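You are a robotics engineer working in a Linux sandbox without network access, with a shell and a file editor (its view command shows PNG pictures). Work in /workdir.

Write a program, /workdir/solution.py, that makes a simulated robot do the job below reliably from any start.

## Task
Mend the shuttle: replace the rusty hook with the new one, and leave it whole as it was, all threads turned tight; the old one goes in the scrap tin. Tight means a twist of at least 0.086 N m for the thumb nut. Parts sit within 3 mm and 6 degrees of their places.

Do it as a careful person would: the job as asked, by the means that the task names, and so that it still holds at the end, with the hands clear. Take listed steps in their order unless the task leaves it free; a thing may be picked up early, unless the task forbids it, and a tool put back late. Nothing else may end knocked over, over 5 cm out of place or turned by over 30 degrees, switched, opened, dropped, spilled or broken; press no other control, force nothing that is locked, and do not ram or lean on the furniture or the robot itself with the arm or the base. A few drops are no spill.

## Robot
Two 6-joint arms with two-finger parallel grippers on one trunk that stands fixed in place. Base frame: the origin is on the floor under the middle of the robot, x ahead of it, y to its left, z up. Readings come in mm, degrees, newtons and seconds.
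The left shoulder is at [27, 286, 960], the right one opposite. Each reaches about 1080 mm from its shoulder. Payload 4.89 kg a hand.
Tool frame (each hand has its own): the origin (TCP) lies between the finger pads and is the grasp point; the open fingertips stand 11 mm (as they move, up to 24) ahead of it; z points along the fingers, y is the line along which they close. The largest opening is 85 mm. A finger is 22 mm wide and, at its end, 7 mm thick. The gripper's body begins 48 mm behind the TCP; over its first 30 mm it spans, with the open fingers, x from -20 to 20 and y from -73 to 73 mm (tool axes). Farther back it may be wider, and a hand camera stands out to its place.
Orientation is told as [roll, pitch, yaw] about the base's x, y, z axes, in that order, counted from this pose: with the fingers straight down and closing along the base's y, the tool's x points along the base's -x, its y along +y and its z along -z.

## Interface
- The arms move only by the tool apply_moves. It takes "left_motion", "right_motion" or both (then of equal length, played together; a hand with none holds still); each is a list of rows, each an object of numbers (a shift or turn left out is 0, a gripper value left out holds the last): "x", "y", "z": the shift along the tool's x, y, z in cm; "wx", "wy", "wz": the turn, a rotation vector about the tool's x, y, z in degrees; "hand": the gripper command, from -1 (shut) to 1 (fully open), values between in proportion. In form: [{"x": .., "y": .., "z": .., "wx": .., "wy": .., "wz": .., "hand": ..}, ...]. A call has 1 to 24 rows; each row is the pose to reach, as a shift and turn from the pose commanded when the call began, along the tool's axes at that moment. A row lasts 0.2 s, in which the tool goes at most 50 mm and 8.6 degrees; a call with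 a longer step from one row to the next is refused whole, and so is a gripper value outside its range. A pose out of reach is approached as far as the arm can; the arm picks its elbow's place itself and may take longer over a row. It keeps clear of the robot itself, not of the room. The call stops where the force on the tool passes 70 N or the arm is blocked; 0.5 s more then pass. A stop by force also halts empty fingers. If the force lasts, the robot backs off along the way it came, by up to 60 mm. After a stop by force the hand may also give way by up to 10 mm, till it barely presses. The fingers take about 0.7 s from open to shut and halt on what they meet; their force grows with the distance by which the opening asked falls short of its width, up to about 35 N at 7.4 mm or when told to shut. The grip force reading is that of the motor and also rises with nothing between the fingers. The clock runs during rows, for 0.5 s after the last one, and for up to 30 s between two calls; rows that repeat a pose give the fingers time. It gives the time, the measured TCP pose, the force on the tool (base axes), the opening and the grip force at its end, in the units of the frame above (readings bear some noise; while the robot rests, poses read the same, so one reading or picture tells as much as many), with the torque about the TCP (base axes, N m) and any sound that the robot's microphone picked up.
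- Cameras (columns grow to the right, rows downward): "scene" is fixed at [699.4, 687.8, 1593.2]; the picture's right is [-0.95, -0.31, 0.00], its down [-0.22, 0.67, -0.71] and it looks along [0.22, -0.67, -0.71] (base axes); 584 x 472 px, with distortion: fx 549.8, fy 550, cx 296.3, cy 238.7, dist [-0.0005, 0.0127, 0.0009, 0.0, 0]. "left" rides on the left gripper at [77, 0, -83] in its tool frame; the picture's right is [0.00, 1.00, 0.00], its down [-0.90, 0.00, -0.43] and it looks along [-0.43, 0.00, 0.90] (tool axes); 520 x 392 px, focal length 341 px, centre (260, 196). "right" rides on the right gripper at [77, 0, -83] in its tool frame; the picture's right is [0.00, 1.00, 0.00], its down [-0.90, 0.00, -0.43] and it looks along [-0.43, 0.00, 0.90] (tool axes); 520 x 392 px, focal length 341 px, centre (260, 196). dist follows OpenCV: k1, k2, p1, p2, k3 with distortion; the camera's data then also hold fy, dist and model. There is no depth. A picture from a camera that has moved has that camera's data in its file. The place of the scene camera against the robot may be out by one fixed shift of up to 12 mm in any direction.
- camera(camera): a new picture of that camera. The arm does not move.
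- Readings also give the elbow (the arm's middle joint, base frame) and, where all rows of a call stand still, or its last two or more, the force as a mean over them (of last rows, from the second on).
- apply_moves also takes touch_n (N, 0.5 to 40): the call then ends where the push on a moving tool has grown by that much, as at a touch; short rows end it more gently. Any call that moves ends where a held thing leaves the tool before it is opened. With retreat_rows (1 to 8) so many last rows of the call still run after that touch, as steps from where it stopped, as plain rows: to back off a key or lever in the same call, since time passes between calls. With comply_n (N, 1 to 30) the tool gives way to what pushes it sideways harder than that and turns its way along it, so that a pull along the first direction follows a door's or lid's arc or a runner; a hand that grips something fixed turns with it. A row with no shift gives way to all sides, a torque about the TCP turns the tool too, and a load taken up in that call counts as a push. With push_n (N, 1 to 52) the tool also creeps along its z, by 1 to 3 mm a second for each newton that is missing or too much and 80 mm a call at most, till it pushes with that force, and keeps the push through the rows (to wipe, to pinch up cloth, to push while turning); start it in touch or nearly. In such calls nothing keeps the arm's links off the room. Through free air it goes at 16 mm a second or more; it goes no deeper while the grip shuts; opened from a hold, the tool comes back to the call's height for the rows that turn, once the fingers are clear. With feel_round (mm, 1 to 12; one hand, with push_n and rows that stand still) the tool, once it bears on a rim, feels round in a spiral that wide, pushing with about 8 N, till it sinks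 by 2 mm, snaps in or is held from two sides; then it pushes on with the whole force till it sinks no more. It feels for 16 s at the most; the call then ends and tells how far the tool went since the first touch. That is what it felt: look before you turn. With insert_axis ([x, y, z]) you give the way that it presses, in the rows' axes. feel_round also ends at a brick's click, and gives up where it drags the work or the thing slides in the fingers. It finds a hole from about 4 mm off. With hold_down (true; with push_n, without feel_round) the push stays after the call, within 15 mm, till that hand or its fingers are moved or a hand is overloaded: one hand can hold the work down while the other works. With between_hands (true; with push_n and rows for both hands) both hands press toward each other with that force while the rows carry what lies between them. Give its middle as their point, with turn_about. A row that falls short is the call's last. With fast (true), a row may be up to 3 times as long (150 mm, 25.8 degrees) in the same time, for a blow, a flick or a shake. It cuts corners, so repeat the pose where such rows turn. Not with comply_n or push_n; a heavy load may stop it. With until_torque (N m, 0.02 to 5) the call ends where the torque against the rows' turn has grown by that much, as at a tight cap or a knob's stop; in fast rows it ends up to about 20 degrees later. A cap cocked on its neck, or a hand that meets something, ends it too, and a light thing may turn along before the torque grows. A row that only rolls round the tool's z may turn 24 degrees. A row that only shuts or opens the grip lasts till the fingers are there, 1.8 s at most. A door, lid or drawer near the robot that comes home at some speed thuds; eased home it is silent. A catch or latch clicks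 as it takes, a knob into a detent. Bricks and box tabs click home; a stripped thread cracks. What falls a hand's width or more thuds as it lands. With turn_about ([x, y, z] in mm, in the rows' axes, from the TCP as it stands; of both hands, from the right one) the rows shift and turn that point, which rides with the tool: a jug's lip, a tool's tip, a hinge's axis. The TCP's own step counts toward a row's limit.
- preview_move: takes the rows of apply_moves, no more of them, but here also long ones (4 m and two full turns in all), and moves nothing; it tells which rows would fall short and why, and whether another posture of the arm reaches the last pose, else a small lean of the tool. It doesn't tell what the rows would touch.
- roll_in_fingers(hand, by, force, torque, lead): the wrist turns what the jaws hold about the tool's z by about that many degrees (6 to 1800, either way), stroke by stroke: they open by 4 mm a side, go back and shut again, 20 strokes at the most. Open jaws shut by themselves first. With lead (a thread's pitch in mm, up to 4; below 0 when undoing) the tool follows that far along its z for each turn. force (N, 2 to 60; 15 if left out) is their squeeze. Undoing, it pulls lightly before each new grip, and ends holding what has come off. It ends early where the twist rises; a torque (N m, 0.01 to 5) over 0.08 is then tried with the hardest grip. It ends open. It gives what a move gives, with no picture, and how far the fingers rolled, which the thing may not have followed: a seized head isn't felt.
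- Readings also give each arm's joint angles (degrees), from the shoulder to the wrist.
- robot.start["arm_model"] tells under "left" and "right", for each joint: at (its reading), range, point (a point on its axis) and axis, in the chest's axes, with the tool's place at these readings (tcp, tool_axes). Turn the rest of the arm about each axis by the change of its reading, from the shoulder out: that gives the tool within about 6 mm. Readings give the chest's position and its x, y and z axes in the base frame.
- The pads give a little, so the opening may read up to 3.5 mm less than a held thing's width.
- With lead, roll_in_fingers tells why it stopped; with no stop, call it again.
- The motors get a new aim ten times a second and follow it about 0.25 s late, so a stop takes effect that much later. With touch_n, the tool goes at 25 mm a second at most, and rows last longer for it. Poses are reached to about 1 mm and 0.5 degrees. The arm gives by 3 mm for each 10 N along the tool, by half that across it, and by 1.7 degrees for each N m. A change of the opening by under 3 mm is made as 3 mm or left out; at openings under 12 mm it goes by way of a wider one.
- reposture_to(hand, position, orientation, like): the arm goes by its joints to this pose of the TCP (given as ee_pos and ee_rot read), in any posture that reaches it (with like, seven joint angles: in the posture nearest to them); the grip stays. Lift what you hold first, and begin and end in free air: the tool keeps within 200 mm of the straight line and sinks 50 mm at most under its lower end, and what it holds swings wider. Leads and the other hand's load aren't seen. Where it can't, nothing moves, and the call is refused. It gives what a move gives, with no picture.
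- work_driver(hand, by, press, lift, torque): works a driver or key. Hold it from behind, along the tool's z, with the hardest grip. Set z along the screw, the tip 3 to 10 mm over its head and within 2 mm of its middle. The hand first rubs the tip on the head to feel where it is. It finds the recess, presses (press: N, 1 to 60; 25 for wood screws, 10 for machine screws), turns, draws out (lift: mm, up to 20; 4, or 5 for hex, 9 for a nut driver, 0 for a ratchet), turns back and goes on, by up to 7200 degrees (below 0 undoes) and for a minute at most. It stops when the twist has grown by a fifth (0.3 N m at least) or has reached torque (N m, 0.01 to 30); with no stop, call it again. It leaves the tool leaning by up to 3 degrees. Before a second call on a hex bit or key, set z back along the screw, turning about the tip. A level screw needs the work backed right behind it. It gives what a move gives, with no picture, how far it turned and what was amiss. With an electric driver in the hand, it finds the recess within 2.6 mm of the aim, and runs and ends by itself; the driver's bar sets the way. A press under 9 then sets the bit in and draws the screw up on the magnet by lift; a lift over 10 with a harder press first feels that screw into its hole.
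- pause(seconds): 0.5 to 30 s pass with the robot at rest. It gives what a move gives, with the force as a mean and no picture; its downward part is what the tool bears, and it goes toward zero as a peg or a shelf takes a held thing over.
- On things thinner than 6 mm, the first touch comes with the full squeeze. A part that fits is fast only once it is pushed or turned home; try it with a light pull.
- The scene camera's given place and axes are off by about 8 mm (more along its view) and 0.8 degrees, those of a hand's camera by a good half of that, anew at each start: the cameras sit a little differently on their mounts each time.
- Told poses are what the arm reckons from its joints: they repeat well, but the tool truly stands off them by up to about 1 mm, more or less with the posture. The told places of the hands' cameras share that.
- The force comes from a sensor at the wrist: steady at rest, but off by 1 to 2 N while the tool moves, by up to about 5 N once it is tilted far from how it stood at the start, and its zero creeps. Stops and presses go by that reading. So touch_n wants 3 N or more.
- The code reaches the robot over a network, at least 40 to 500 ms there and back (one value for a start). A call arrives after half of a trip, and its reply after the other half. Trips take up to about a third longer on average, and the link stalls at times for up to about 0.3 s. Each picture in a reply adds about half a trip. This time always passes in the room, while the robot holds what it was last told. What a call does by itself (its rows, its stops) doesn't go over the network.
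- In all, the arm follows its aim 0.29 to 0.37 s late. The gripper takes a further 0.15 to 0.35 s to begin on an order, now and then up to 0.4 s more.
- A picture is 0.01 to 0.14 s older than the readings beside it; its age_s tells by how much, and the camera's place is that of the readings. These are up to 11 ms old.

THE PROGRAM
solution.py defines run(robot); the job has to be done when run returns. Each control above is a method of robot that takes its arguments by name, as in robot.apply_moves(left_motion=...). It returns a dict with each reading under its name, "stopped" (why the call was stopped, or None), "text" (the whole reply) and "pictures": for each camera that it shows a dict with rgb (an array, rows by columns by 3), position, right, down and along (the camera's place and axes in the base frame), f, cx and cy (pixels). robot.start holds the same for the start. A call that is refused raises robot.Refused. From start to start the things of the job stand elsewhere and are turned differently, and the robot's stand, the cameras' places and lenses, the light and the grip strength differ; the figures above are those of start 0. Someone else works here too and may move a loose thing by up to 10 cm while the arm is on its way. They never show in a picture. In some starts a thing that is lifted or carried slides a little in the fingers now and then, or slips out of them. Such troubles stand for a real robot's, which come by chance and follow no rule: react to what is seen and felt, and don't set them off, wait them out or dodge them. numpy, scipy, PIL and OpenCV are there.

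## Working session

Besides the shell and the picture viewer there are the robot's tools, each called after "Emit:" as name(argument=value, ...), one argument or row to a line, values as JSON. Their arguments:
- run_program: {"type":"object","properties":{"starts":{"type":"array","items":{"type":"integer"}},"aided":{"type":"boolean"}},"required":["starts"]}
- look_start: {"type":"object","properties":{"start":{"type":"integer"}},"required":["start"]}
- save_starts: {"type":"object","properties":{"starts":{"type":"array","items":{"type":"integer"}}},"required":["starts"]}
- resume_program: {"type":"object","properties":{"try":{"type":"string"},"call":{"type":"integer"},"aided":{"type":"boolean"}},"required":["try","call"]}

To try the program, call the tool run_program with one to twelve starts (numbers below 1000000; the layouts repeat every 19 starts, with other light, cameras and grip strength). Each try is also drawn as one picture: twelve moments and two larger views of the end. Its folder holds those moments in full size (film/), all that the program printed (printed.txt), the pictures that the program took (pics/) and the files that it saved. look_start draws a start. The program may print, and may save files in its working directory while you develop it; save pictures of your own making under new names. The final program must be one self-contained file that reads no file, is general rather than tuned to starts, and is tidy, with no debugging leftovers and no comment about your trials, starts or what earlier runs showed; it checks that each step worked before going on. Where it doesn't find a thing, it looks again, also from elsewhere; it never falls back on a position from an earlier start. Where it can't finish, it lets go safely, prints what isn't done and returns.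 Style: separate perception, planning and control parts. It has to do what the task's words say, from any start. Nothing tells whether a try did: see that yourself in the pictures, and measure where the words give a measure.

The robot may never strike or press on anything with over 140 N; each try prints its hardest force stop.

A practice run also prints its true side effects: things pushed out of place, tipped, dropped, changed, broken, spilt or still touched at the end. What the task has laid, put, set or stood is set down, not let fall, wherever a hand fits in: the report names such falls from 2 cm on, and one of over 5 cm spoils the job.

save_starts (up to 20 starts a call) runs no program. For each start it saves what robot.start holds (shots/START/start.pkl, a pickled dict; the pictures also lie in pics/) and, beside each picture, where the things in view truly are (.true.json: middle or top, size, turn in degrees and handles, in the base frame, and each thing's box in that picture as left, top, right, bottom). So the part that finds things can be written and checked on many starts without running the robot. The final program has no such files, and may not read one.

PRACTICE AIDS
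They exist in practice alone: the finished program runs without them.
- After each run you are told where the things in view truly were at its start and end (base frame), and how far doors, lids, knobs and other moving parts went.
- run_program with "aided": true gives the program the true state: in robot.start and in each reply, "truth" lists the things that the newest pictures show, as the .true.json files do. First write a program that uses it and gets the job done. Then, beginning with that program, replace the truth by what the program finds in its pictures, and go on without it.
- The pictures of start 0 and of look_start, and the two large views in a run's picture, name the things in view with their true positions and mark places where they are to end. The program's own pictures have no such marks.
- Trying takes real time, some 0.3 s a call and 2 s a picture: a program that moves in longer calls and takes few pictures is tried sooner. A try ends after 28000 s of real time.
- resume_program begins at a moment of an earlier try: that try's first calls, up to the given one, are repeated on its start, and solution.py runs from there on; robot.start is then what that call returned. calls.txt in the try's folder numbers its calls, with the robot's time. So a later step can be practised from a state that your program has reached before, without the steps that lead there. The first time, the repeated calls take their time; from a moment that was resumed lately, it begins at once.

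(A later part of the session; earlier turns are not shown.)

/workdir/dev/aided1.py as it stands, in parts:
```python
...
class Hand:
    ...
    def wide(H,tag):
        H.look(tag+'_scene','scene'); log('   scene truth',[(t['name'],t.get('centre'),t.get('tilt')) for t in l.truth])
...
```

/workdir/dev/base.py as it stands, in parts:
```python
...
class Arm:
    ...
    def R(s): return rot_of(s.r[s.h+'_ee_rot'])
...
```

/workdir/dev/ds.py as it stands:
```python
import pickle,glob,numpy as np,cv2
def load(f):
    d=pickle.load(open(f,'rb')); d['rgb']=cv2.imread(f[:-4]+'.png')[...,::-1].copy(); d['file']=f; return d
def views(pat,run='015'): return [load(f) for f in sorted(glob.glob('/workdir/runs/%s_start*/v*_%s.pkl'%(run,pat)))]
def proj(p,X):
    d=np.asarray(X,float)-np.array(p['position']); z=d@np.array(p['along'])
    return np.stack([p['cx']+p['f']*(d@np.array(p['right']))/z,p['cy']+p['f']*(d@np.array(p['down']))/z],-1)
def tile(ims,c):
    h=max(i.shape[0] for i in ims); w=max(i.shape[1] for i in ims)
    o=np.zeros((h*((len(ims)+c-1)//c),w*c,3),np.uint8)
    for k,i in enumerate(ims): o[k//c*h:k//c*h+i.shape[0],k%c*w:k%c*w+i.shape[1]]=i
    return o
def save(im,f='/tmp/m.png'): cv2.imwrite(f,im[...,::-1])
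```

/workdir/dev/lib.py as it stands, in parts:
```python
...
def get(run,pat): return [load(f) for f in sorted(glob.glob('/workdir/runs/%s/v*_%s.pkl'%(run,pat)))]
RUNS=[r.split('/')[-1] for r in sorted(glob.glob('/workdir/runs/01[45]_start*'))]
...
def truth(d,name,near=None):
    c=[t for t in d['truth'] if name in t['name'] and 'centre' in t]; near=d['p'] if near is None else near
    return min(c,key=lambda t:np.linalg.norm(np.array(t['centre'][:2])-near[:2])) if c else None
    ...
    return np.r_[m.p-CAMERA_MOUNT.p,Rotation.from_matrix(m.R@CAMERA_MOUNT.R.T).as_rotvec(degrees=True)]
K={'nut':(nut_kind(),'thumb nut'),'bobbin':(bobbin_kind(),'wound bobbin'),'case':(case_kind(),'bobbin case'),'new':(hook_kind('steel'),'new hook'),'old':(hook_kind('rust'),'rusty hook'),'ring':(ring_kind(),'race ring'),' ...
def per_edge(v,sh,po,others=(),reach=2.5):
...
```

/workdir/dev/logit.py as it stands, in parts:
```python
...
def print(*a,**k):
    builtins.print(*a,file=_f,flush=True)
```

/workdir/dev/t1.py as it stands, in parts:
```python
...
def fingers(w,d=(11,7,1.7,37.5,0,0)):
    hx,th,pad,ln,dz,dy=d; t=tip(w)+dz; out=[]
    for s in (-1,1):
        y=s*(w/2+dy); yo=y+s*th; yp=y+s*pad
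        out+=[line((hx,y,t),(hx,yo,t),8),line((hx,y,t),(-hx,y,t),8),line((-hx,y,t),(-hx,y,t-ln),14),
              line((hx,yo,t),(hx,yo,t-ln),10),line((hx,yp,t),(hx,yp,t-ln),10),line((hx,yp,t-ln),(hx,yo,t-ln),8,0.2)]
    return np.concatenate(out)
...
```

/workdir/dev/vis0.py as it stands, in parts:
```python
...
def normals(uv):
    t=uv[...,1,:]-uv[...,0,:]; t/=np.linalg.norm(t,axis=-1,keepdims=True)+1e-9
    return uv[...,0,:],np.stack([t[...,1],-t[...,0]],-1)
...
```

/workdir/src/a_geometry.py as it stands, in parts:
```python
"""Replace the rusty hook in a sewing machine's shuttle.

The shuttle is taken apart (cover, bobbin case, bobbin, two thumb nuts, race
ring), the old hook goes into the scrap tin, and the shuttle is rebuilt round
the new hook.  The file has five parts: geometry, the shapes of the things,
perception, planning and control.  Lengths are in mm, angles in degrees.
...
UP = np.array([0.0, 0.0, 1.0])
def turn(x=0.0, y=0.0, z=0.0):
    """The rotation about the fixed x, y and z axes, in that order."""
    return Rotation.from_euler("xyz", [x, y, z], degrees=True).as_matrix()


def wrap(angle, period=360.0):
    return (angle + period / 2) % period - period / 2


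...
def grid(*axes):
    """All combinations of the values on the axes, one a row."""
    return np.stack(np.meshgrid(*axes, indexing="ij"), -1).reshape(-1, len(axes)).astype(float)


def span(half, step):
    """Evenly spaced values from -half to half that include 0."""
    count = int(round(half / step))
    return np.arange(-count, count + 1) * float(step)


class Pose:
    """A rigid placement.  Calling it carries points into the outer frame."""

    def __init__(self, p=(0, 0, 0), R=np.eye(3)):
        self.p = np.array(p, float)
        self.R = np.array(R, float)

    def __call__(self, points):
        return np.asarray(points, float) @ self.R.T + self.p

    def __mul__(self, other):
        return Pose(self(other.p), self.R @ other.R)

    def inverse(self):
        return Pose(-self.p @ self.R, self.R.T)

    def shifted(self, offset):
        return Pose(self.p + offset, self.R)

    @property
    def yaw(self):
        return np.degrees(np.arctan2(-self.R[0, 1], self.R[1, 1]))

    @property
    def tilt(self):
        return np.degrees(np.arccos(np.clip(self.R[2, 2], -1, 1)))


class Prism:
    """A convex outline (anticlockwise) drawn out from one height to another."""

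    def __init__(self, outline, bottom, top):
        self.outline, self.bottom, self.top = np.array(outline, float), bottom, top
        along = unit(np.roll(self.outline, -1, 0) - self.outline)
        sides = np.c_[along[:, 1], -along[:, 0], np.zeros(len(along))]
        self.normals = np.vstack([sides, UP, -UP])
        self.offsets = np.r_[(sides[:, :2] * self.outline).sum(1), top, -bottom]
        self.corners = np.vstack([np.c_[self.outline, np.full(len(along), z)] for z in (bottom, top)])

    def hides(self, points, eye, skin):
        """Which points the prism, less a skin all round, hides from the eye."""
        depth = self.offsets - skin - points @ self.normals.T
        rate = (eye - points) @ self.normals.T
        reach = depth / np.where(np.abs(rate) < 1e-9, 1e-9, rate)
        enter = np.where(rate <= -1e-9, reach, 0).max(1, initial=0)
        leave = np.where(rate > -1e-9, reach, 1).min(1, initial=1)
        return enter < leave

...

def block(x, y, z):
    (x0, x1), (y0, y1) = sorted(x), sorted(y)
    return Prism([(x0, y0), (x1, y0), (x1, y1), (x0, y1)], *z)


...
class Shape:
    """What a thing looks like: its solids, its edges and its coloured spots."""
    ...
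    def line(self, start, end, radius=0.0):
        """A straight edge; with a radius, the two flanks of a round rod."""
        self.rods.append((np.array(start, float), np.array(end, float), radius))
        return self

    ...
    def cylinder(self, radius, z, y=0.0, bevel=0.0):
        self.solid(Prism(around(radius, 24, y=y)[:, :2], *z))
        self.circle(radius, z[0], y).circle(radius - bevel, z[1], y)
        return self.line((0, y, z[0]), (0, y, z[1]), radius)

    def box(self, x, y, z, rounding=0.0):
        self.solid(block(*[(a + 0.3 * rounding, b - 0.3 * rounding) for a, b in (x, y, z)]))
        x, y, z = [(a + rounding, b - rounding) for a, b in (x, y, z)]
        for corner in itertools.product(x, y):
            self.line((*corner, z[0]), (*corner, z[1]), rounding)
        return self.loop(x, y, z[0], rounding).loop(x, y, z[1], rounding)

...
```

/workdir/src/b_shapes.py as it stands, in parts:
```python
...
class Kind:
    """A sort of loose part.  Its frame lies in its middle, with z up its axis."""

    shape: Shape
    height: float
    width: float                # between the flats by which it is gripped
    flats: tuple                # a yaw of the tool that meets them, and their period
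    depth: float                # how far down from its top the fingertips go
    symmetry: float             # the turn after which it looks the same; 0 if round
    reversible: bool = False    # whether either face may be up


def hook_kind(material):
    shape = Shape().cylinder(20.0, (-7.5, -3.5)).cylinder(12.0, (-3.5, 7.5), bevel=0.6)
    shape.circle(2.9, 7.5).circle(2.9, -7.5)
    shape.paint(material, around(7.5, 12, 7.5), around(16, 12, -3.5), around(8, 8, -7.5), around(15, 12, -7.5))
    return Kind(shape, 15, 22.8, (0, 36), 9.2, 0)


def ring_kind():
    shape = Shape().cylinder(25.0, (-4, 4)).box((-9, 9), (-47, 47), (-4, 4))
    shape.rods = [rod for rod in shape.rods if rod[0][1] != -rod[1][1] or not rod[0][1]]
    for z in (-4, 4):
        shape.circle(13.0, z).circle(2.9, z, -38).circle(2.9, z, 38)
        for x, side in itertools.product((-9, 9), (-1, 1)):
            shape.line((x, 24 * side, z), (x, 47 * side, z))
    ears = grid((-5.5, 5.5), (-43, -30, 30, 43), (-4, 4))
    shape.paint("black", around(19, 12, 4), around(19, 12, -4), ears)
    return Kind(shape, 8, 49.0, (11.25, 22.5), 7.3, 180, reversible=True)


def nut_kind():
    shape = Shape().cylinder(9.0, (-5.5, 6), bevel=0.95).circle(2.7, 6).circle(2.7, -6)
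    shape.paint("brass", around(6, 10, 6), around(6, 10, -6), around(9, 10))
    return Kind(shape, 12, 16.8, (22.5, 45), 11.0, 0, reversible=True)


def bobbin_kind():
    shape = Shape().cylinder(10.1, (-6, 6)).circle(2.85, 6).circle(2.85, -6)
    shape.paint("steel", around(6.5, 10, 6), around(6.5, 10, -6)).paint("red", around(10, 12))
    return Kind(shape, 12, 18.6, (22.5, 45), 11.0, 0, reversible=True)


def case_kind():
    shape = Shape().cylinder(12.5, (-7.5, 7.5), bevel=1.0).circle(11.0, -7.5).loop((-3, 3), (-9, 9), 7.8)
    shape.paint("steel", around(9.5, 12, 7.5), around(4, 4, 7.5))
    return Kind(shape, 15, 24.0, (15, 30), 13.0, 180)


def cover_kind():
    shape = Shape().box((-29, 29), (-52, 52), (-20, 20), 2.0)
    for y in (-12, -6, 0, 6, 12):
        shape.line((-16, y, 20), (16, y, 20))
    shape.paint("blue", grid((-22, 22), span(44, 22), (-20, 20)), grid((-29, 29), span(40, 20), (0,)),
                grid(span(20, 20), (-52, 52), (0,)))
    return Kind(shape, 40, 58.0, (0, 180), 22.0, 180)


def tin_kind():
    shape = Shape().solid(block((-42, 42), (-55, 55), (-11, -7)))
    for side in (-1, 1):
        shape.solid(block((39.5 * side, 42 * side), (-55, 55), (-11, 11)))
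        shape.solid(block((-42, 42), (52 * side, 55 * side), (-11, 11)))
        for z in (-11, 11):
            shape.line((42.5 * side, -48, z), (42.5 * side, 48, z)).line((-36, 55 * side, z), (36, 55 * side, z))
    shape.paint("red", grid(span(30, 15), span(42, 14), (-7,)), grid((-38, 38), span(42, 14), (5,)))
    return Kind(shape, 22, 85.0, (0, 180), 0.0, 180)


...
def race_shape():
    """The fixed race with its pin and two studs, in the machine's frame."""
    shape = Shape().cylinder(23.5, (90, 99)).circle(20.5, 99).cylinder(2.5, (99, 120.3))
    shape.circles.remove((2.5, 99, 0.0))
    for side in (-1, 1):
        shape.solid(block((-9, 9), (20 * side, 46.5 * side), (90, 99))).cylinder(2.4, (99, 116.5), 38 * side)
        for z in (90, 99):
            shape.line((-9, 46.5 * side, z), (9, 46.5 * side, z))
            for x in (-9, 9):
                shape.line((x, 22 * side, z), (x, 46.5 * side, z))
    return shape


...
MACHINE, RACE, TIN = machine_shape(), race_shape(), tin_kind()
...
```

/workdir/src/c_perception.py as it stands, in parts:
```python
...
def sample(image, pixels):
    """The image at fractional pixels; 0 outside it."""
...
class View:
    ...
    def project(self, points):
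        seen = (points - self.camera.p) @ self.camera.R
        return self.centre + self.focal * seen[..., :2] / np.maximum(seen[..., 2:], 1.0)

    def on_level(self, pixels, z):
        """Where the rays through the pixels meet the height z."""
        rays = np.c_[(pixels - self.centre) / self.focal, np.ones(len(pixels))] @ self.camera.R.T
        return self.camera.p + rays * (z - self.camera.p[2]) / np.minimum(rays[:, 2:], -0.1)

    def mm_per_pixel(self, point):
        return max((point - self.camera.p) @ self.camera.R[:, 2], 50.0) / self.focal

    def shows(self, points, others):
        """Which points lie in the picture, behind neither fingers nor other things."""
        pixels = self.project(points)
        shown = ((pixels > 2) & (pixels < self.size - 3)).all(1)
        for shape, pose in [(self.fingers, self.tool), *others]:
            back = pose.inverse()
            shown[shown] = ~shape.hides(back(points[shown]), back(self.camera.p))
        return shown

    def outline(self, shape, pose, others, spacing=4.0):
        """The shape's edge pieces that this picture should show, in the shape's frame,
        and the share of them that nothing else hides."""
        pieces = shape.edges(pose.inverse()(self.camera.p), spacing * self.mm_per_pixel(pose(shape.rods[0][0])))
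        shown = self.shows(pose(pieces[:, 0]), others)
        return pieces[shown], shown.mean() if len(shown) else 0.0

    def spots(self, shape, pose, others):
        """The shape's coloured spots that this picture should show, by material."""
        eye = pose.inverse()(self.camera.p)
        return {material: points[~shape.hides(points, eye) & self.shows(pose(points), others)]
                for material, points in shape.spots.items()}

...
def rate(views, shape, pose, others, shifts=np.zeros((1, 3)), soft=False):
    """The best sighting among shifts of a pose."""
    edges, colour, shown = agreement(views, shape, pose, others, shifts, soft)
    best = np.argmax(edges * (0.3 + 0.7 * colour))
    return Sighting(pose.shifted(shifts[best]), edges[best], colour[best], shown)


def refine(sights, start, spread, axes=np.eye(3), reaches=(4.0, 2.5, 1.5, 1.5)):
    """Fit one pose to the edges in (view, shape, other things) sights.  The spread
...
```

View /tmp/m.png

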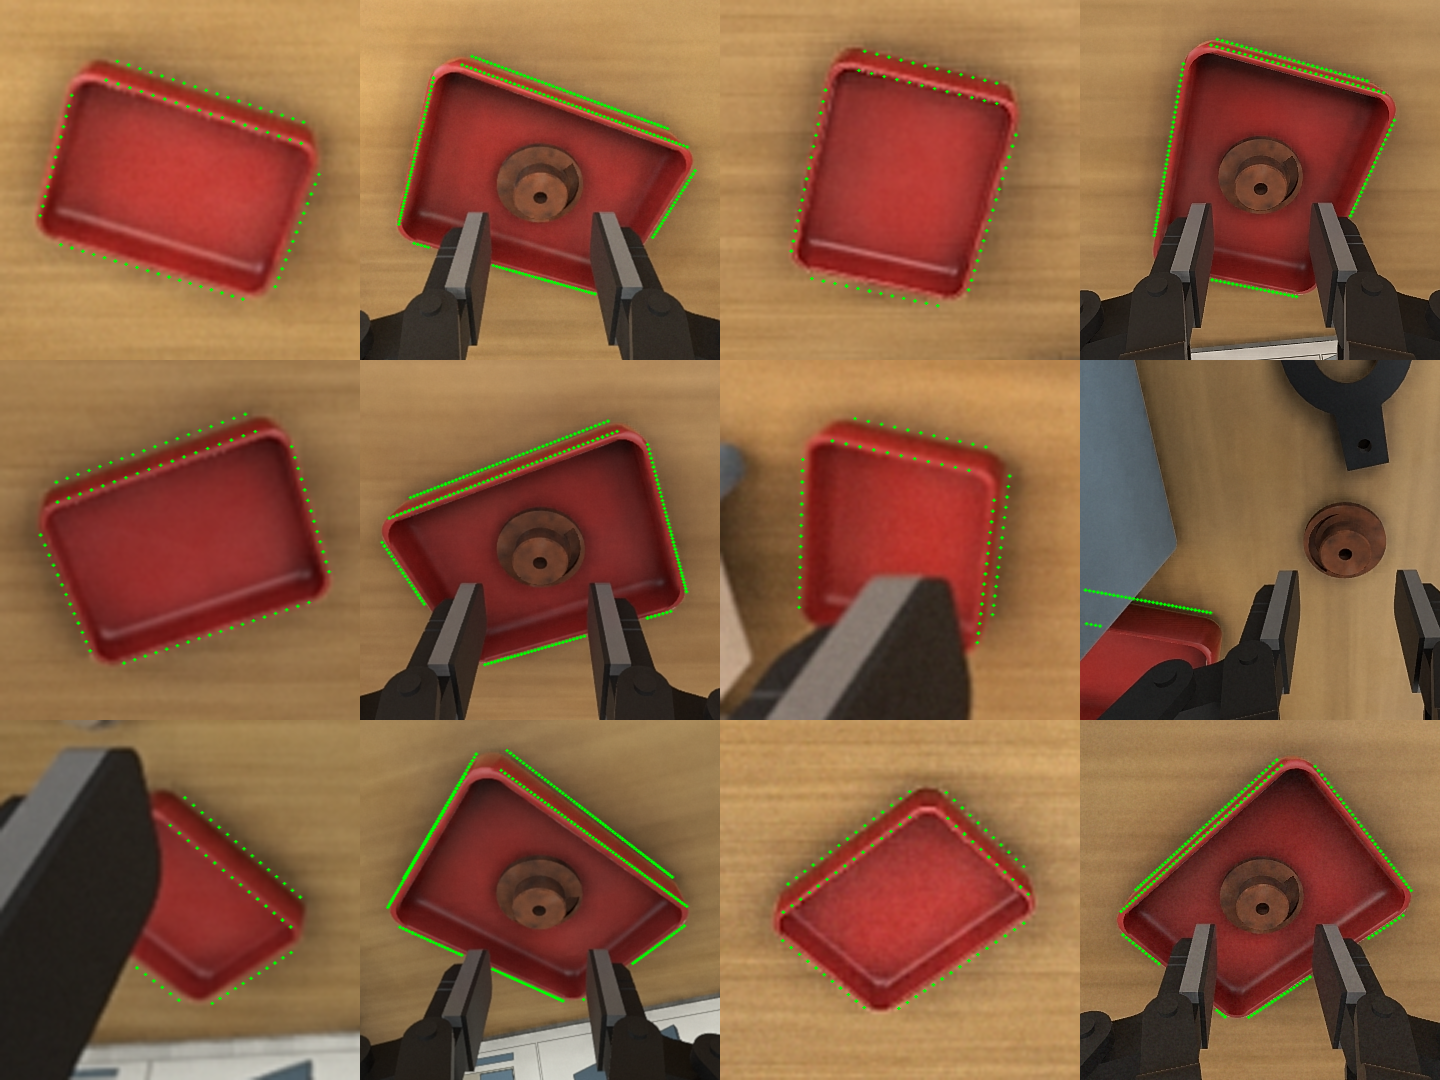

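```bash
cd /workdir; python - <<'E'
s=open('src/a_geometry.py').read()
s=s.replace('''    def __init__(self, outline, bottom, top):
        self.outline, self.bottom, self.top = np.array(outline, float), bottom, top
''','''    def __init__(self, outline, bottom, top, rounding=0.0):
        self.outline, self.top, self.rounding = np.array(outline, float), top, rounding
''')
s=s.replace("depth = self.offsets - skin - points @ self.normals.T","depth = self.offsets - skin - 0.3 * self.rounding - points @ self.normals.T")
s=s.replace('''def block(x, y, z):
    (x0, x1), (y0, y1) = sorted(x), sorted(y)
    return Prism([(x0, y0), (x1, y0), (x1, y1), (x0, y1)], *z)
''','''def block(x, y, z, rounding=0.0):
    (x0, x1), (y0, y1) = sorted(x), sorted(y)
    return Prism([(x0, y0), (x1, y0), (x1, y1), (x0, y1)], *z, rounding)


def envelope(points):
    """The upright prism round some points."""
    outline = cv2.convexHull(np.round(points[:, :2] * 4).astype(np.int32))[:, 0] / 4
    return Prism(outline, points[:, 2].min(), points[:, 2].max())
''')
s=s.replace("self.solid(block(*[(a + 0.3 * rounding, b - 0.3 * rounding) for a, b in (x, y, z)]))","self.solid(block(x, y, z, rounding))")
s=s.replace('''    @property
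    def tilt(self):
        return np.degrees(np.arccos(np.clip(self.R[2, 2], -1, 1)))
''','''    def turned(self, yaw):
        return Pose(self.p, turn(z=yaw) @ self.R)

    @property
    def tilt(self):
        return np.degrees(np.arccos(np.clip(self.R[2, 2], -1, 1)))

    def gap(self, other):
        """The distance and the angle to another pose."""
        return np.linalg.norm(self.p - other.p), np.degrees(Rotation.from_matrix(self.R.T @ other.R).magnitude())
''')
s=s.replace('''    @property
    def yaw(self):
        return np.degrees(np.arctan2(-self.R[0, 1], self.R[1, 1]))

    def turned(self, yaw):
        return Pose(self.p, turn(z=yaw) @ self.R)
''','''    def turned(self, yaw):
        return Pose(self.p, turn(z=yaw) @ self.R)

    @property
    def yaw(self):
        return np.degrees(np.arctan2(-self.R[0, 1], self.R[1, 1]))
''')
s=s.rstrip('\n')+'''


class Group:
    """Several (shape, pose) pairs that are seen as one shape."""

    def __init__(self, members):
        self.members, self.spots = members, {}
        for shape, pose in members:
            for material, points in shape.spots.items():
                self.spots[material] = np.vstack([self.spots.get(material, np.zeros((0, 3))), pose(points)])

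    def hides(self, points, eye):
        hidden = np.zeros(len(points), bool)
        for shape, pose in self.members:
            back = pose.inverse()
            hidden[~hidden] = shape.hides(back(points[~hidden]), back(eye))
        return hidden

    def edges(self, eye, step):
        pieces = np.concatenate([pose(shape.edges(pose.inverse()(eye), step)) for shape, pose in self.members])
        return pieces[~self.hides(pieces[:, 0], eye)]


class Terrain:
    """How high things stand over each place on a table."""

    def __init__(self, level, prisms):
        self.level, self.prisms = level, prisms

    def height(self, points, margin=0.0):
        """The top of whatever comes within the margin of each point, seen from above."""
        flat, height = points[:, :2], np.full(len(points), self.level)
        low, high = flat.min(0) - margin, flat.max(0) + margin
        for prism in self.prisms:
            if (prism.outline.max(0) > low).all() and (prism.outline.min(0) < high).all():
                near = (flat @ prism.normals[:-2, :2].T - prism.offsets[:-2]).max(1) < margin
                height[near] = np.maximum(height[near], prism.top)
        return height

    def overlap(self, points, margin=0.0):
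        """How far the points have to rise to be over everything."""
        return (self.height(points, margin) - points[:, 2]).max()


'''
open('src/a_geometry.py','w').write(s)

s=open('src/b_shapes.py').read()
s=s.replace("Kind(shape, 15, 22.8, (0, 36), 9.2, 0)","Kind(shape, 15, 22.8, (18, 36), 9.0, 0)")
s=s.replace("Kind(shape, 12, 16.8, (22.5, 45), 11.0, 0, reversible=True)","Kind(shape, 12, 16.8, (22.5, 45), 10.5, 0, reversible=True, rolls=True)")
s=s.replace("Kind(shape, 12, 18.6, (22.5, 45), 11.0, 0, reversible=True)","Kind(shape, 12, 18.6, (22.5, 45), 10.5, 0, reversible=True, rolls=True)")
s=s.replace("Kind(shape, 15, 24.0, (15, 30), 13.0, 180)","Kind(shape, 15, 24.0, (15, 30), 12.0, 180, rolls=True)")
s=s.replace("Kind(shape, 8, 49.0, (11.25, 22.5), 7.3, 180","Kind(shape, 8, 49.0, (11.25, 22.5), 7.0, 180")
s=s.replace("Kind(shape, 40, 58.0, (0, 180), 22.0, 180)","Kind(shape, 40, 58.0, (90, 180), 20.0, 180)")
s=s.replace('''    reversible: bool = False    # whether either face may be up
''','''    reversible: bool = False    # whether either face may be up
    rolls: bool = False         # whether it can lie on its side
''')
s=s.replace('''        for z in (-11, 11):
            shape.line((42.5 * side, -48, z), (42.5 * side, 48, z)).line((-36, 55 * side, z), (36, 55 * side, z))
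''','''        for x, y, z in ((41.8, 54.3, 10.5), (39.5, 52.0, -10.0)):
            shape.line((x * side, -46, z), (x * side, 46, z)).line((-34, y * side, z), (34, y * side, z))
''')
s=s.replace('''    shape = Shape().solid(block((-42, 42), (-55, 55), (-11, -7)))
    for side in (-1, 1):
        shape.solid(block((39.5 * side, 42 * side), (-55, 55), (-11, 11)))
        shape.solid(block((-42, 42), (52 * side, 55 * side), (-11, 11)))
''','''    shape = Shape().solid(block((-39, 39), (-51.5, 51.5), (-11, -7)))
    for side in (-1, 1):
        shape.solid(block((38.5 * side, 39.5 * side), (-52, 52), (-11, 11)))
        shape.solid(block((-39.5, 39.5), (51 * side, 52 * side), (-11, 11)))
''')
s=s.replace("grid((-38, 38), span(42, 14), (5,)))","grid((-37, 37), span(42, 14), (5,)))")
s=s.replace("cylinder(2.5, (99, 120.3))","cylinder(2.5, (99, 120.0))").replace("(99, 116.5)","(99, 116.3)")
open('src/b_shapes.py','w').write(s)

s=open('src/c_perception.py').read()
s=s.replace("self.mm_per_pixel(pose(shape.rods[0][0]))","self.mm_per_pixel(pose.p)")
s=s.replace('''        shown = ((pixels > 2) & (pixels < self.size - 3)).all(1)
        for shape, pose in [(self.fingers, self.tool), *others]:
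            back = pose.inverse()
            shown[shown] = ~shape.hides(back(points[shown]), back(self.camera.p))
        return shown
''','''        shown = ((pixels > 2) & (pixels < self.size - 3)).all(1)
        shown[shown] = ~Group([(self.fingers, self.tool), *others]).hides(points[shown], self.camera.p)
        return shown

    def patches(self, materials, size, count=8):
        """The middle pixels of the most marked patches of these materials, size pixels wide."""
        like = np.maximum.reduce([self.like(material) for material in materials]).copy()
        for solid in self.fingers.solids:
            cv2.fillConvexPoly(like, cv2.convexHull(self.project(self.tool(solid.corners)).astype(np.int32)), 0)
        marked = cv2.GaussianBlur(like, (0, 0), 0.3 * size) - cv2.GaussianBlur(like, (0, 0), 0.9 * size)
        peaks = (marked >= cv2.dilate(marked, np.ones((int(size) + 1,) * 2))) & (marked > 0.04)
        return np.argwhere(peaks)[np.argsort(-marked[peaks])[:count], ::-1]
''')
s=s.rstrip('\n')+'''


def best_fit(view, shape, guesses, others, reach, spread):
    """Slide each guessed pose level within reach, and fit the best to the edges."""
    step = max(1.5 * view.mm_per_pixel(guesses[0].p), reach / 25)
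    shifts = grid(span(reach, step), span(reach, step), (0,))
    rough = max((rate([view], shape, guess, others, shifts, soft=True) for guess in guesses), key=lambda s: s.score)
    if rough.score < 0.05:
        return rough
    return rate([view], shape, refine([(view, shape, others)], rough.pose, spread), others)


'''
open('src/c_perception.py','w').write(s)
E
cat > src/d_bench.py <<'E'
SEEN = 0.42             # the score from which a thing counts as seen
TABLE_GUESS = 740.0     # a bench's usual height, where the search for the true one begins
FIXED = 0.01            # the spread of what a fit may not change


@dataclass(eq=False)
class Part:
    """A loose thing and what is known of it."""

    name: str
    kind: Kind
    seat: Pose = None       # its place in the machine's frame
    proud: float = 0.0      # how far over its seat it rests till it is fastened
    fastening: str = None   # "thread" or "snap"
    berth: float = 0.0      # its place along the row in which the parts are laid out
    pose: Pose = None       # in the base frame; None while it is held or lost
    seated: bool = False


class Bench:
    """What the pictures have shown of the table and the things on it."""

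    def __init__(self):
        self.machine, self.tall = None, []
        self.cover = Part("cover", cover_kind(), Pose((0, 0, 110)), 1, "snap", -330)
        self.case = Part("bobbin case", case_kind(), Pose((0, 0, 116.5)), 2, "snap", -235)
        self.bobbin = Part("bobbin", bobbin_kind(), Pose((0, 0, 115)), berth=-190)
        self.nuts = [Part(f"{name} thumb nut", nut_kind(), Pose((0, y, 113)), 5, "thread", berth)
                     for name, y, berth in (("inner", -38, -150), ("outer", 38, -110))]
        self.ring = Part("race ring", ring_kind(), Pose((0, 0, 103)), berth=-30)
        self.old_hook = Part("rusty hook", hook_kind("rust"), Pose((0, 0, 101.5)), berth=60)
        self.new_hook = Part("new hook", hook_kind("steel"), Pose((0, 0, 101.5)), berth=60)
        self.tin = Part("scrap tin", tin_kind())
        self.keepers = [self.cover, self.case, self.bobbin, *self.nuts, self.ring]
        self.parts = [*self.keepers, self.old_hook, self.new_hook, self.tin]

    @property
    def level(self):
        return self.machine.p[2]

    def things(self, without=None):
        """(shape, pose) of everything whose place is known."""
        loose = [(part.kind.shape, part.pose) for part in self.parts if part.pose and part is not without]
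        return [(MACHINE, self.machine), (RACE, self.machine), *loose]

    def terrain(self, without=None):
        solids = [envelope(pose(solid.corners)) for shape, pose in self.things(without) for solid in shape.solids]
        return Terrain(self.level, solids + self.tall)

    def shuttle(self):
        """The race with the parts that sit in it, in the machine's frame."""
        back = self.machine.inverse()
        return Group([(RACE, Pose())] + [(part.kind.shape, back * part.pose) for part in self.parts if part.seated])

    def move_machine(self, pose):
        for part in self.parts:
            if part.seated:
                part.pose = pose * self.machine.inverse() * part.pose
        self.machine = pose

    def place(self, part, pose):
        part.pose, part.seated = pose, False
        if pose and part.seat:
            off = (self.machine * part.seat).inverse() * pose
            part.seated = bool(np.hypot(*off.p[:2]) < 3 and -2 < off.p[2] < part.proud + 2.5 and off.tilt < 6)


def find_machine(view, shuttle, level):
    """The machine's pose from a picture taken high over the table, or None."""
    shape = Group([(MACHINE, Pose()), *shuttle.members])
    middle = view.on_level(view.centre[None], level)[0]
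    shifts = grid(span(400, 8), span(450, 8), (0,))
    guesses = []
    for yaw in span(180, 8):
        pose = Pose(middle, turn(z=yaw))
        fit = sum(sample(view.like(material), view.project(pose(points) + shifts[:, None])).sum(1)
                  for material, points in shape.spots.items() if material in MACHINE.spots)
        guesses.append((fit.max(), pose.shifted(shifts[np.argmax(fit)])))
    guesses = [pose.turned(yaw) for _, pose in sorted(guesses, key=lambda g: -g[0])[:3] for yaw in span(4, 1)]
    sighting = best_fit(view, shape, guesses, [], 24, (10, 10, 5, FIXED, FIXED, 3))
    return sighting.pose if sighting.score > 0.25 else None


def track_machine(views, bench, reach=6.0, height_spread=FIXED):
    """The machine's pose from close pictures of the shuttle, or None."""
    shuttle, others = bench.shuttle(), [(MACHINE, bench.machine)]
    spread = (4, 4, height_spread, FIXED, FIXED, 2)
    guesses = [bench.machine.turned(yaw) for yaw in span(2, 1)]
    pose = best_fit(views[0], shuttle, guesses, others, reach, spread).pose
    pose = refine([(view, shuttle, others) for view in views], pose, spread)
    return pose if rate(views, shuttle, pose, others).edges > 0.35 else None


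def find_tall_things(views, bench):
    """Prisms round the placards, which hide the table's wood from every side."""
    xs, ys = np.arange(300, 1400, 4), np.arange(-700, 800, 4)
    cells = grid(xs, ys, (bench.level,))
    wood, paper = np.zeros((2, len(cells)))
    for view in views:
        shown = view.shows(cells, [(MACHINE, bench.machine)])
        for seen, material in ((wood, "wood"), (paper, "paper")):
            seen[shown] = np.maximum(seen[shown], sample(view.like(material), view.project(cells[shown])))
    mask = ((paper > 0.5) & (wood < 0.5)).reshape(len(xs), len(ys)).astype(np.uint8)
    mask = cv2.morphologyEx(mask, cv2.MORPH_CLOSE, np.ones((3, 3)))
    mask = cv2.morphologyEx(mask, cv2.MORPH_OPEN, np.ones((5, 5)))
    count, labels = cv2.connectedComponents(mask)
    blobs = [cells[labels.ravel() == label] for label in range(1, count)]
    return [envelope(blob + 270 * UP) for blob in blobs if len(blob) > 250]


def level_spread(kind):
    return 4, 4, FIXED, FIXED, FIXED, 6 if kind.symmetry else FIXED


def confirm(view, bench, part, reach=8.0):
    """The part's exact pose if it is about where it was thought to be, else None."""
    guesses = [part.pose.turned(yaw) for yaw in (span(12, 3) if part.kind.symmetry else (0,))]
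    sighting = best_fit(view, part.kind.shape, guesses, bench.things(part), reach, level_spread(part.kind))
    return sighting.pose if sighting.score > SEEN else None


def resting_poses(kind, place):
    """The ways in which a part can lie on a level support at that place."""
    yaws = np.arange(0, kind.symmetry, 6) if kind.symmetry else [0]
    turns = [turn(x=roll, z=yaw) for roll in ((0,) if kind.reversible else (0, 180)) for yaw in yaws]
    if kind.rolls:
        turns += [turn(x=90, z=yaw) for yaw in range(0, 180 if kind.reversible else 360, 12)]
    return [Pose(place - UP * (kind.shape.corners @ R[2]).min(), R) for R in turns]


def support_under(view, pixel, kind, terrain):
    """The place on which a part stands if its middle shows at that pixel."""
    heights = np.arange(terrain.level + 135, terrain.level - 1, -1.0)
    middles = np.vstack([view.on_level(pixel[None], z + kind.height / 2) for z in heights])
    ground = terrain.height(middles)
    first = np.argmax(ground >= heights - 1)
    return np.r_[middles[first, :2], ground[first]]


def discover(view, bench, part, ruled_out=()):
    """The best sighting of a part anywhere in a picture, or None."""
    kind, terrain, others = part.kind, bench.terrain(part), bench.things(part)
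    taken = [other.pose.p for other in bench.parts if other.pose and other not in (part, bench.tin)]
    size = kind.width / view.mm_per_pixel(view.on_level(view.centre[None], bench.level)[0])
    sightings = []
    for pixel in view.patches(kind.shape.spots, size):
        guesses = resting_poses(kind, support_under(view, pixel, kind, terrain))
        sightings.append(best_fit(view, kind.shape, guesses, others, 0.3 * kind.width + 6, level_spread(kind)))
    sightings = [s for s in sightings if all(np.linalg.norm(s.pose.p - p) > 10 for p in [*taken, *ruled_out])]
    return max((s for s in sightings if s.score > SEEN), key=lambda s: s.score, default=None)


def measure_hold(view, bench, part, hold):
    """Where a part sits between the fingers, in the tool frame; None if it isn't seen."""
    shape, others, tool = part.kind.shape, bench.things(part), view.tool
    turns = span(24, 2) if part.kind.symmetry else (0,)
    shifts = grid(span(2, 0.5), (0,), np.arange(-3, 14, 0.5)) @ tool.R.T
    guesses = [tool * hold * Pose(R=turn(z=yaw)) for yaw in turns]
    rough = max((rate([view], shape, guess, others, shifts, soft=True) for guess in guesses), key=lambda s: s.score)
    start = Pose(tool(hold.p + (0, 0, (tool.inverse() * rough.pose).p[2] - hold.p[2])), rough.pose.R)
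    spread = (0.3, 0.3, 1, FIXED, FIXED, 4 if part.kind.symmetry else FIXED)
    pose = refine([(view, shape, others)], start, spread, tool.R)
    return tool.inverse() * pose if rate([view], shape, pose, others).score > SEEN else None


E
sed -i 's/^MACHINE, RACE, TIN = .*/MACHINE, RACE = machine_shape(), race_shape()/' src/b_shapes.py
cat > /tmp/a.py <<'E'
exec(open('/workdir/dev/lib.py').read())
import time
ims=[]
for run in RUNS:
    dl,dr,dh=get(run,'surveyL')[0],get(run,'surveyR')[0],get(run,'hover_cover')[0]
    vl,vr,vh=view(dl),view(dr),view(dh)
    b=Bench(); b.machine=Pose()
    for p in b.keepers+[b.old_hook]: b.place(p,p.seat)
    S=np.array(truth(dr,'cover')['centre'])-[0,0,110]
    t=time.time(); m=find_machine(vr,b.shuttle(),740.); t1=time.time()-t
    if m is None: print(run,'NONE'); continue
    b.move_machine(m); m2=track_machine([vh],b,10,5); b.move_machine(m2); t2=time.time()-t
    b.tall=find_tall_things([vl,vr],b); t3=time.time()-t
    out=[]
    for p,name in ((b.tin,'tin'),(b.new_hook,'new hook')):
        ss=[discover(v,b,p) for v in (vl,vr)]
        tr=[t_ for t_ in dl['truth']+dr['truth'] if name in t_['name']][0]; c=np.array(tr.get('centre',tr.get('top')))
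        out.append([s and (np.round(s.pose.p-c,1).tolist(),round(s.score,2),int(s.pose.tilt),round(wrap(s.pose.yaw-tr['yaw']-90,180)) if p is b.tin else '') for s in ss])
        s=max([s for s in ss if s],key=lambda s:s.score,default=None)
        if s: b.place(p,s.pose)
    print(run,m.p-S,'%.1f'%m.yaw,m2.p-S,'%.2f'%m2.yaw,'t %.1f %.1f %.1f %.1f'%(t1,t2,t3,time.time()-t)); print('    ',str(out).replace('np.float64',''))
    for d,v in ((dl,vl),(dr,vr)):
        im=d['rgb'].copy()
        for pr in b.tall: cv2.polylines(im,[v.project(np.c_[pr.outline,np.full(len(pr.outline),740)]).astype(np.int32)],True,(255,0,255),2)
        ims.append(cv2.resize(im,None,fx=0.55,fy=0.55,interpolation=cv2.INTER_AREA))
save(tile(ims,6))
E
python /tmp/a.py
```

```text
014_start1 [-0.7   0.26 -0.2 ] -0.0 [-0.41  0.41  0.01] -0.06 t 2.8 3.0 3.1 4.0
     [[([0.6, 0.2, 7.0], (0.91), 0, 0), None], [([-1.1, 1.7, 0.5], (0.74), 0, ''), ([-1.1, 0.7, 0.5], (0.69), 0, '')]]
015_start12 [-0.33  0.13 -0.35] -0.0 [-0.15 -0.31  0.06] -0.01 t 2.9 3.1 3.3 4.0
     [[([-0.6, -1.1, 7.1], (0.93), 0, -1), None], [([0.7, 0.8, 0.6], (0.69), 0, ''), ([-0.8, 1.0, 0.6], (0.74), 0, '')]]
015_start13 [-0.61  1.73  1.68] 0.3 [0.09 0.92 0.44] 0.11 t 2.8 3.1 3.4 4.5
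     [[([-3.1, -1.5, 7.4], (0.91), 0, 0), ([1.4, 1.3, 7.4], (0.8), 0, 0)], [([-6.7, 6.9, 0.9], (0.65), 179, ''), ([-6.3, 0.4, 0.9], (0.78), 179, '')]]
015_start15 [-1.59  1.09 -1.29] 0.1 [-0.54  0.48 -1.02] 0.05 t 2.7 2.9 3.1 4.1
     [[([-1.8, 1.2, 6.0], (0.94), 0, 0), ([-3.5, -0.3, 6.0], (0.94), 0, 0)], [None, ([-10.1, -1.2, -0.5], (0.75), 179, '')]]
015_start16 [ 0.35 -0.49  0.22] 0.2 [-0.39  0.11  0.  ] 0.09 t 2.6 2.9 3.0 4.1
     [[([-2.7, 1.8, 7.0], (0.89), 0, 0), ([-0.7, -1.0, 7.0], (0.89), 0, 0)], [([-9.5, 2.6, 0.5], (0.64), 179, ''), None]]
015_start18 [ 0.08 -0.51 -0.2 ] 0.2 [-0.91  0.83 -0.73] 0.04 t 2.7 2.9 3.0 4.1
     [[([-3.8, -0.2, 6.3], (0.88), 0, 0), ([-5.9, 2.1, 6.3], (0.79), 0, 0)], [([-11.5, 3.8, -0.2], (0.75), 179, ''), None]]
015_start2 [-0.13  0.65  0.9 ] 0.2 [ 0.06  0.28 -0.  ] 0.07 t 2.6 2.9 3.0 4.0
     [[([-2.6, 2.2, 7.0], (0.88), 0, 0), ([-1.4, 0.3, 7.0], (0.92), 0, 0)], [([-6.2, 6.7, 0.5], (0.59), 179, ''), ([-5.8, -1.9, 0.5], (0.77), 179, '')]]
015_start3 [-0.79  0.17  2.29] 0.2 [-0.52  1.01  0.47] 0.08 t 2.6 2.9 3.0 4.1
     [[([-2.7, -0.0, 7.5], (0.94), 0, 0), ([-1.8, 0.1, 7.5], (0.9), 0, 0)], [([-2.3, -1.4, 1.0], (0.67), 0, ''), ([0.2, 0.8, 1.0], (0.81), 0, '')]]
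015_start4 [-2.21  0.09 -2.58] 0.0 [ 0.02 -1.02 -0.11] -0.10 t 2.7 2.9 3.1 4.0
     [[([-7.0, 1.4, 6.9], (0.94), 0, 0), ([-5.4, -1.4, 6.9], (0.94), 0, -1)], [None, ([-16.0, -2.9, 0.4], (0.76), 179, '')]]
015_start5 [-1.02  0.38  1.7 ] 0.2 [-0.36  0.24 -0.15] 0.01 t 2.7 2.9 3.0 3.8
     [[([-5.1, 0.5, 6.9], (0.91), 0, 1), ([0.0, 1.3, 6.9], (0.92), 0, 0)], [([-7.9, 4.8, 0.4], (0.58), 179, ''), ([1.3, 0.3, 0.4], (0.76), 0, '')]]
015_start6 [-1.92  0.84 -0.75] -0.0 [-0.18 -0.63 -0.47] 0.01 t 2.8 3.0 3.2 4.3
     [[([-2.6, 1.9, 6.5], (0.89), 0, 0), ([-2.9, -0.8, 6.5], (0.88), 0, 0)], [([-5.6, 5.2, 0.0], (0.7), 179, ''), ([-3.4, 1.3, 0.0], (0.79), 0, '')]]
015_start7 [-1.34 -0.17 -0.52] -0.1 [-0.39 -0.39 -0.09] -0.05 t 2.9 3.1 3.2 4.2
     [[([-4.4, 0.1, 6.9], (0.92), 0, 1), ([-4.0, -1.2, 6.9], (0.91), 0, 0)], [([-3.4, -0.0, 0.4], (0.71), 0, ''), ([-2.7, -0.7, 0.4], (0.76), 0, '')]]
015_start8 [ 0.79  0.77 -0.06] 0.5 [-0.83  1.81 -1.49] 0.12 t 2.5 2.7 2.9 3.7
     [[([-1.5, -0.3, 5.5], (0.93), 0, 0), ([-0.7, 4.2, 5.5], (0.76), 0, 1)], [([-8.2, 2.8, -1.0], (0.64), 179, ''), None]]
```

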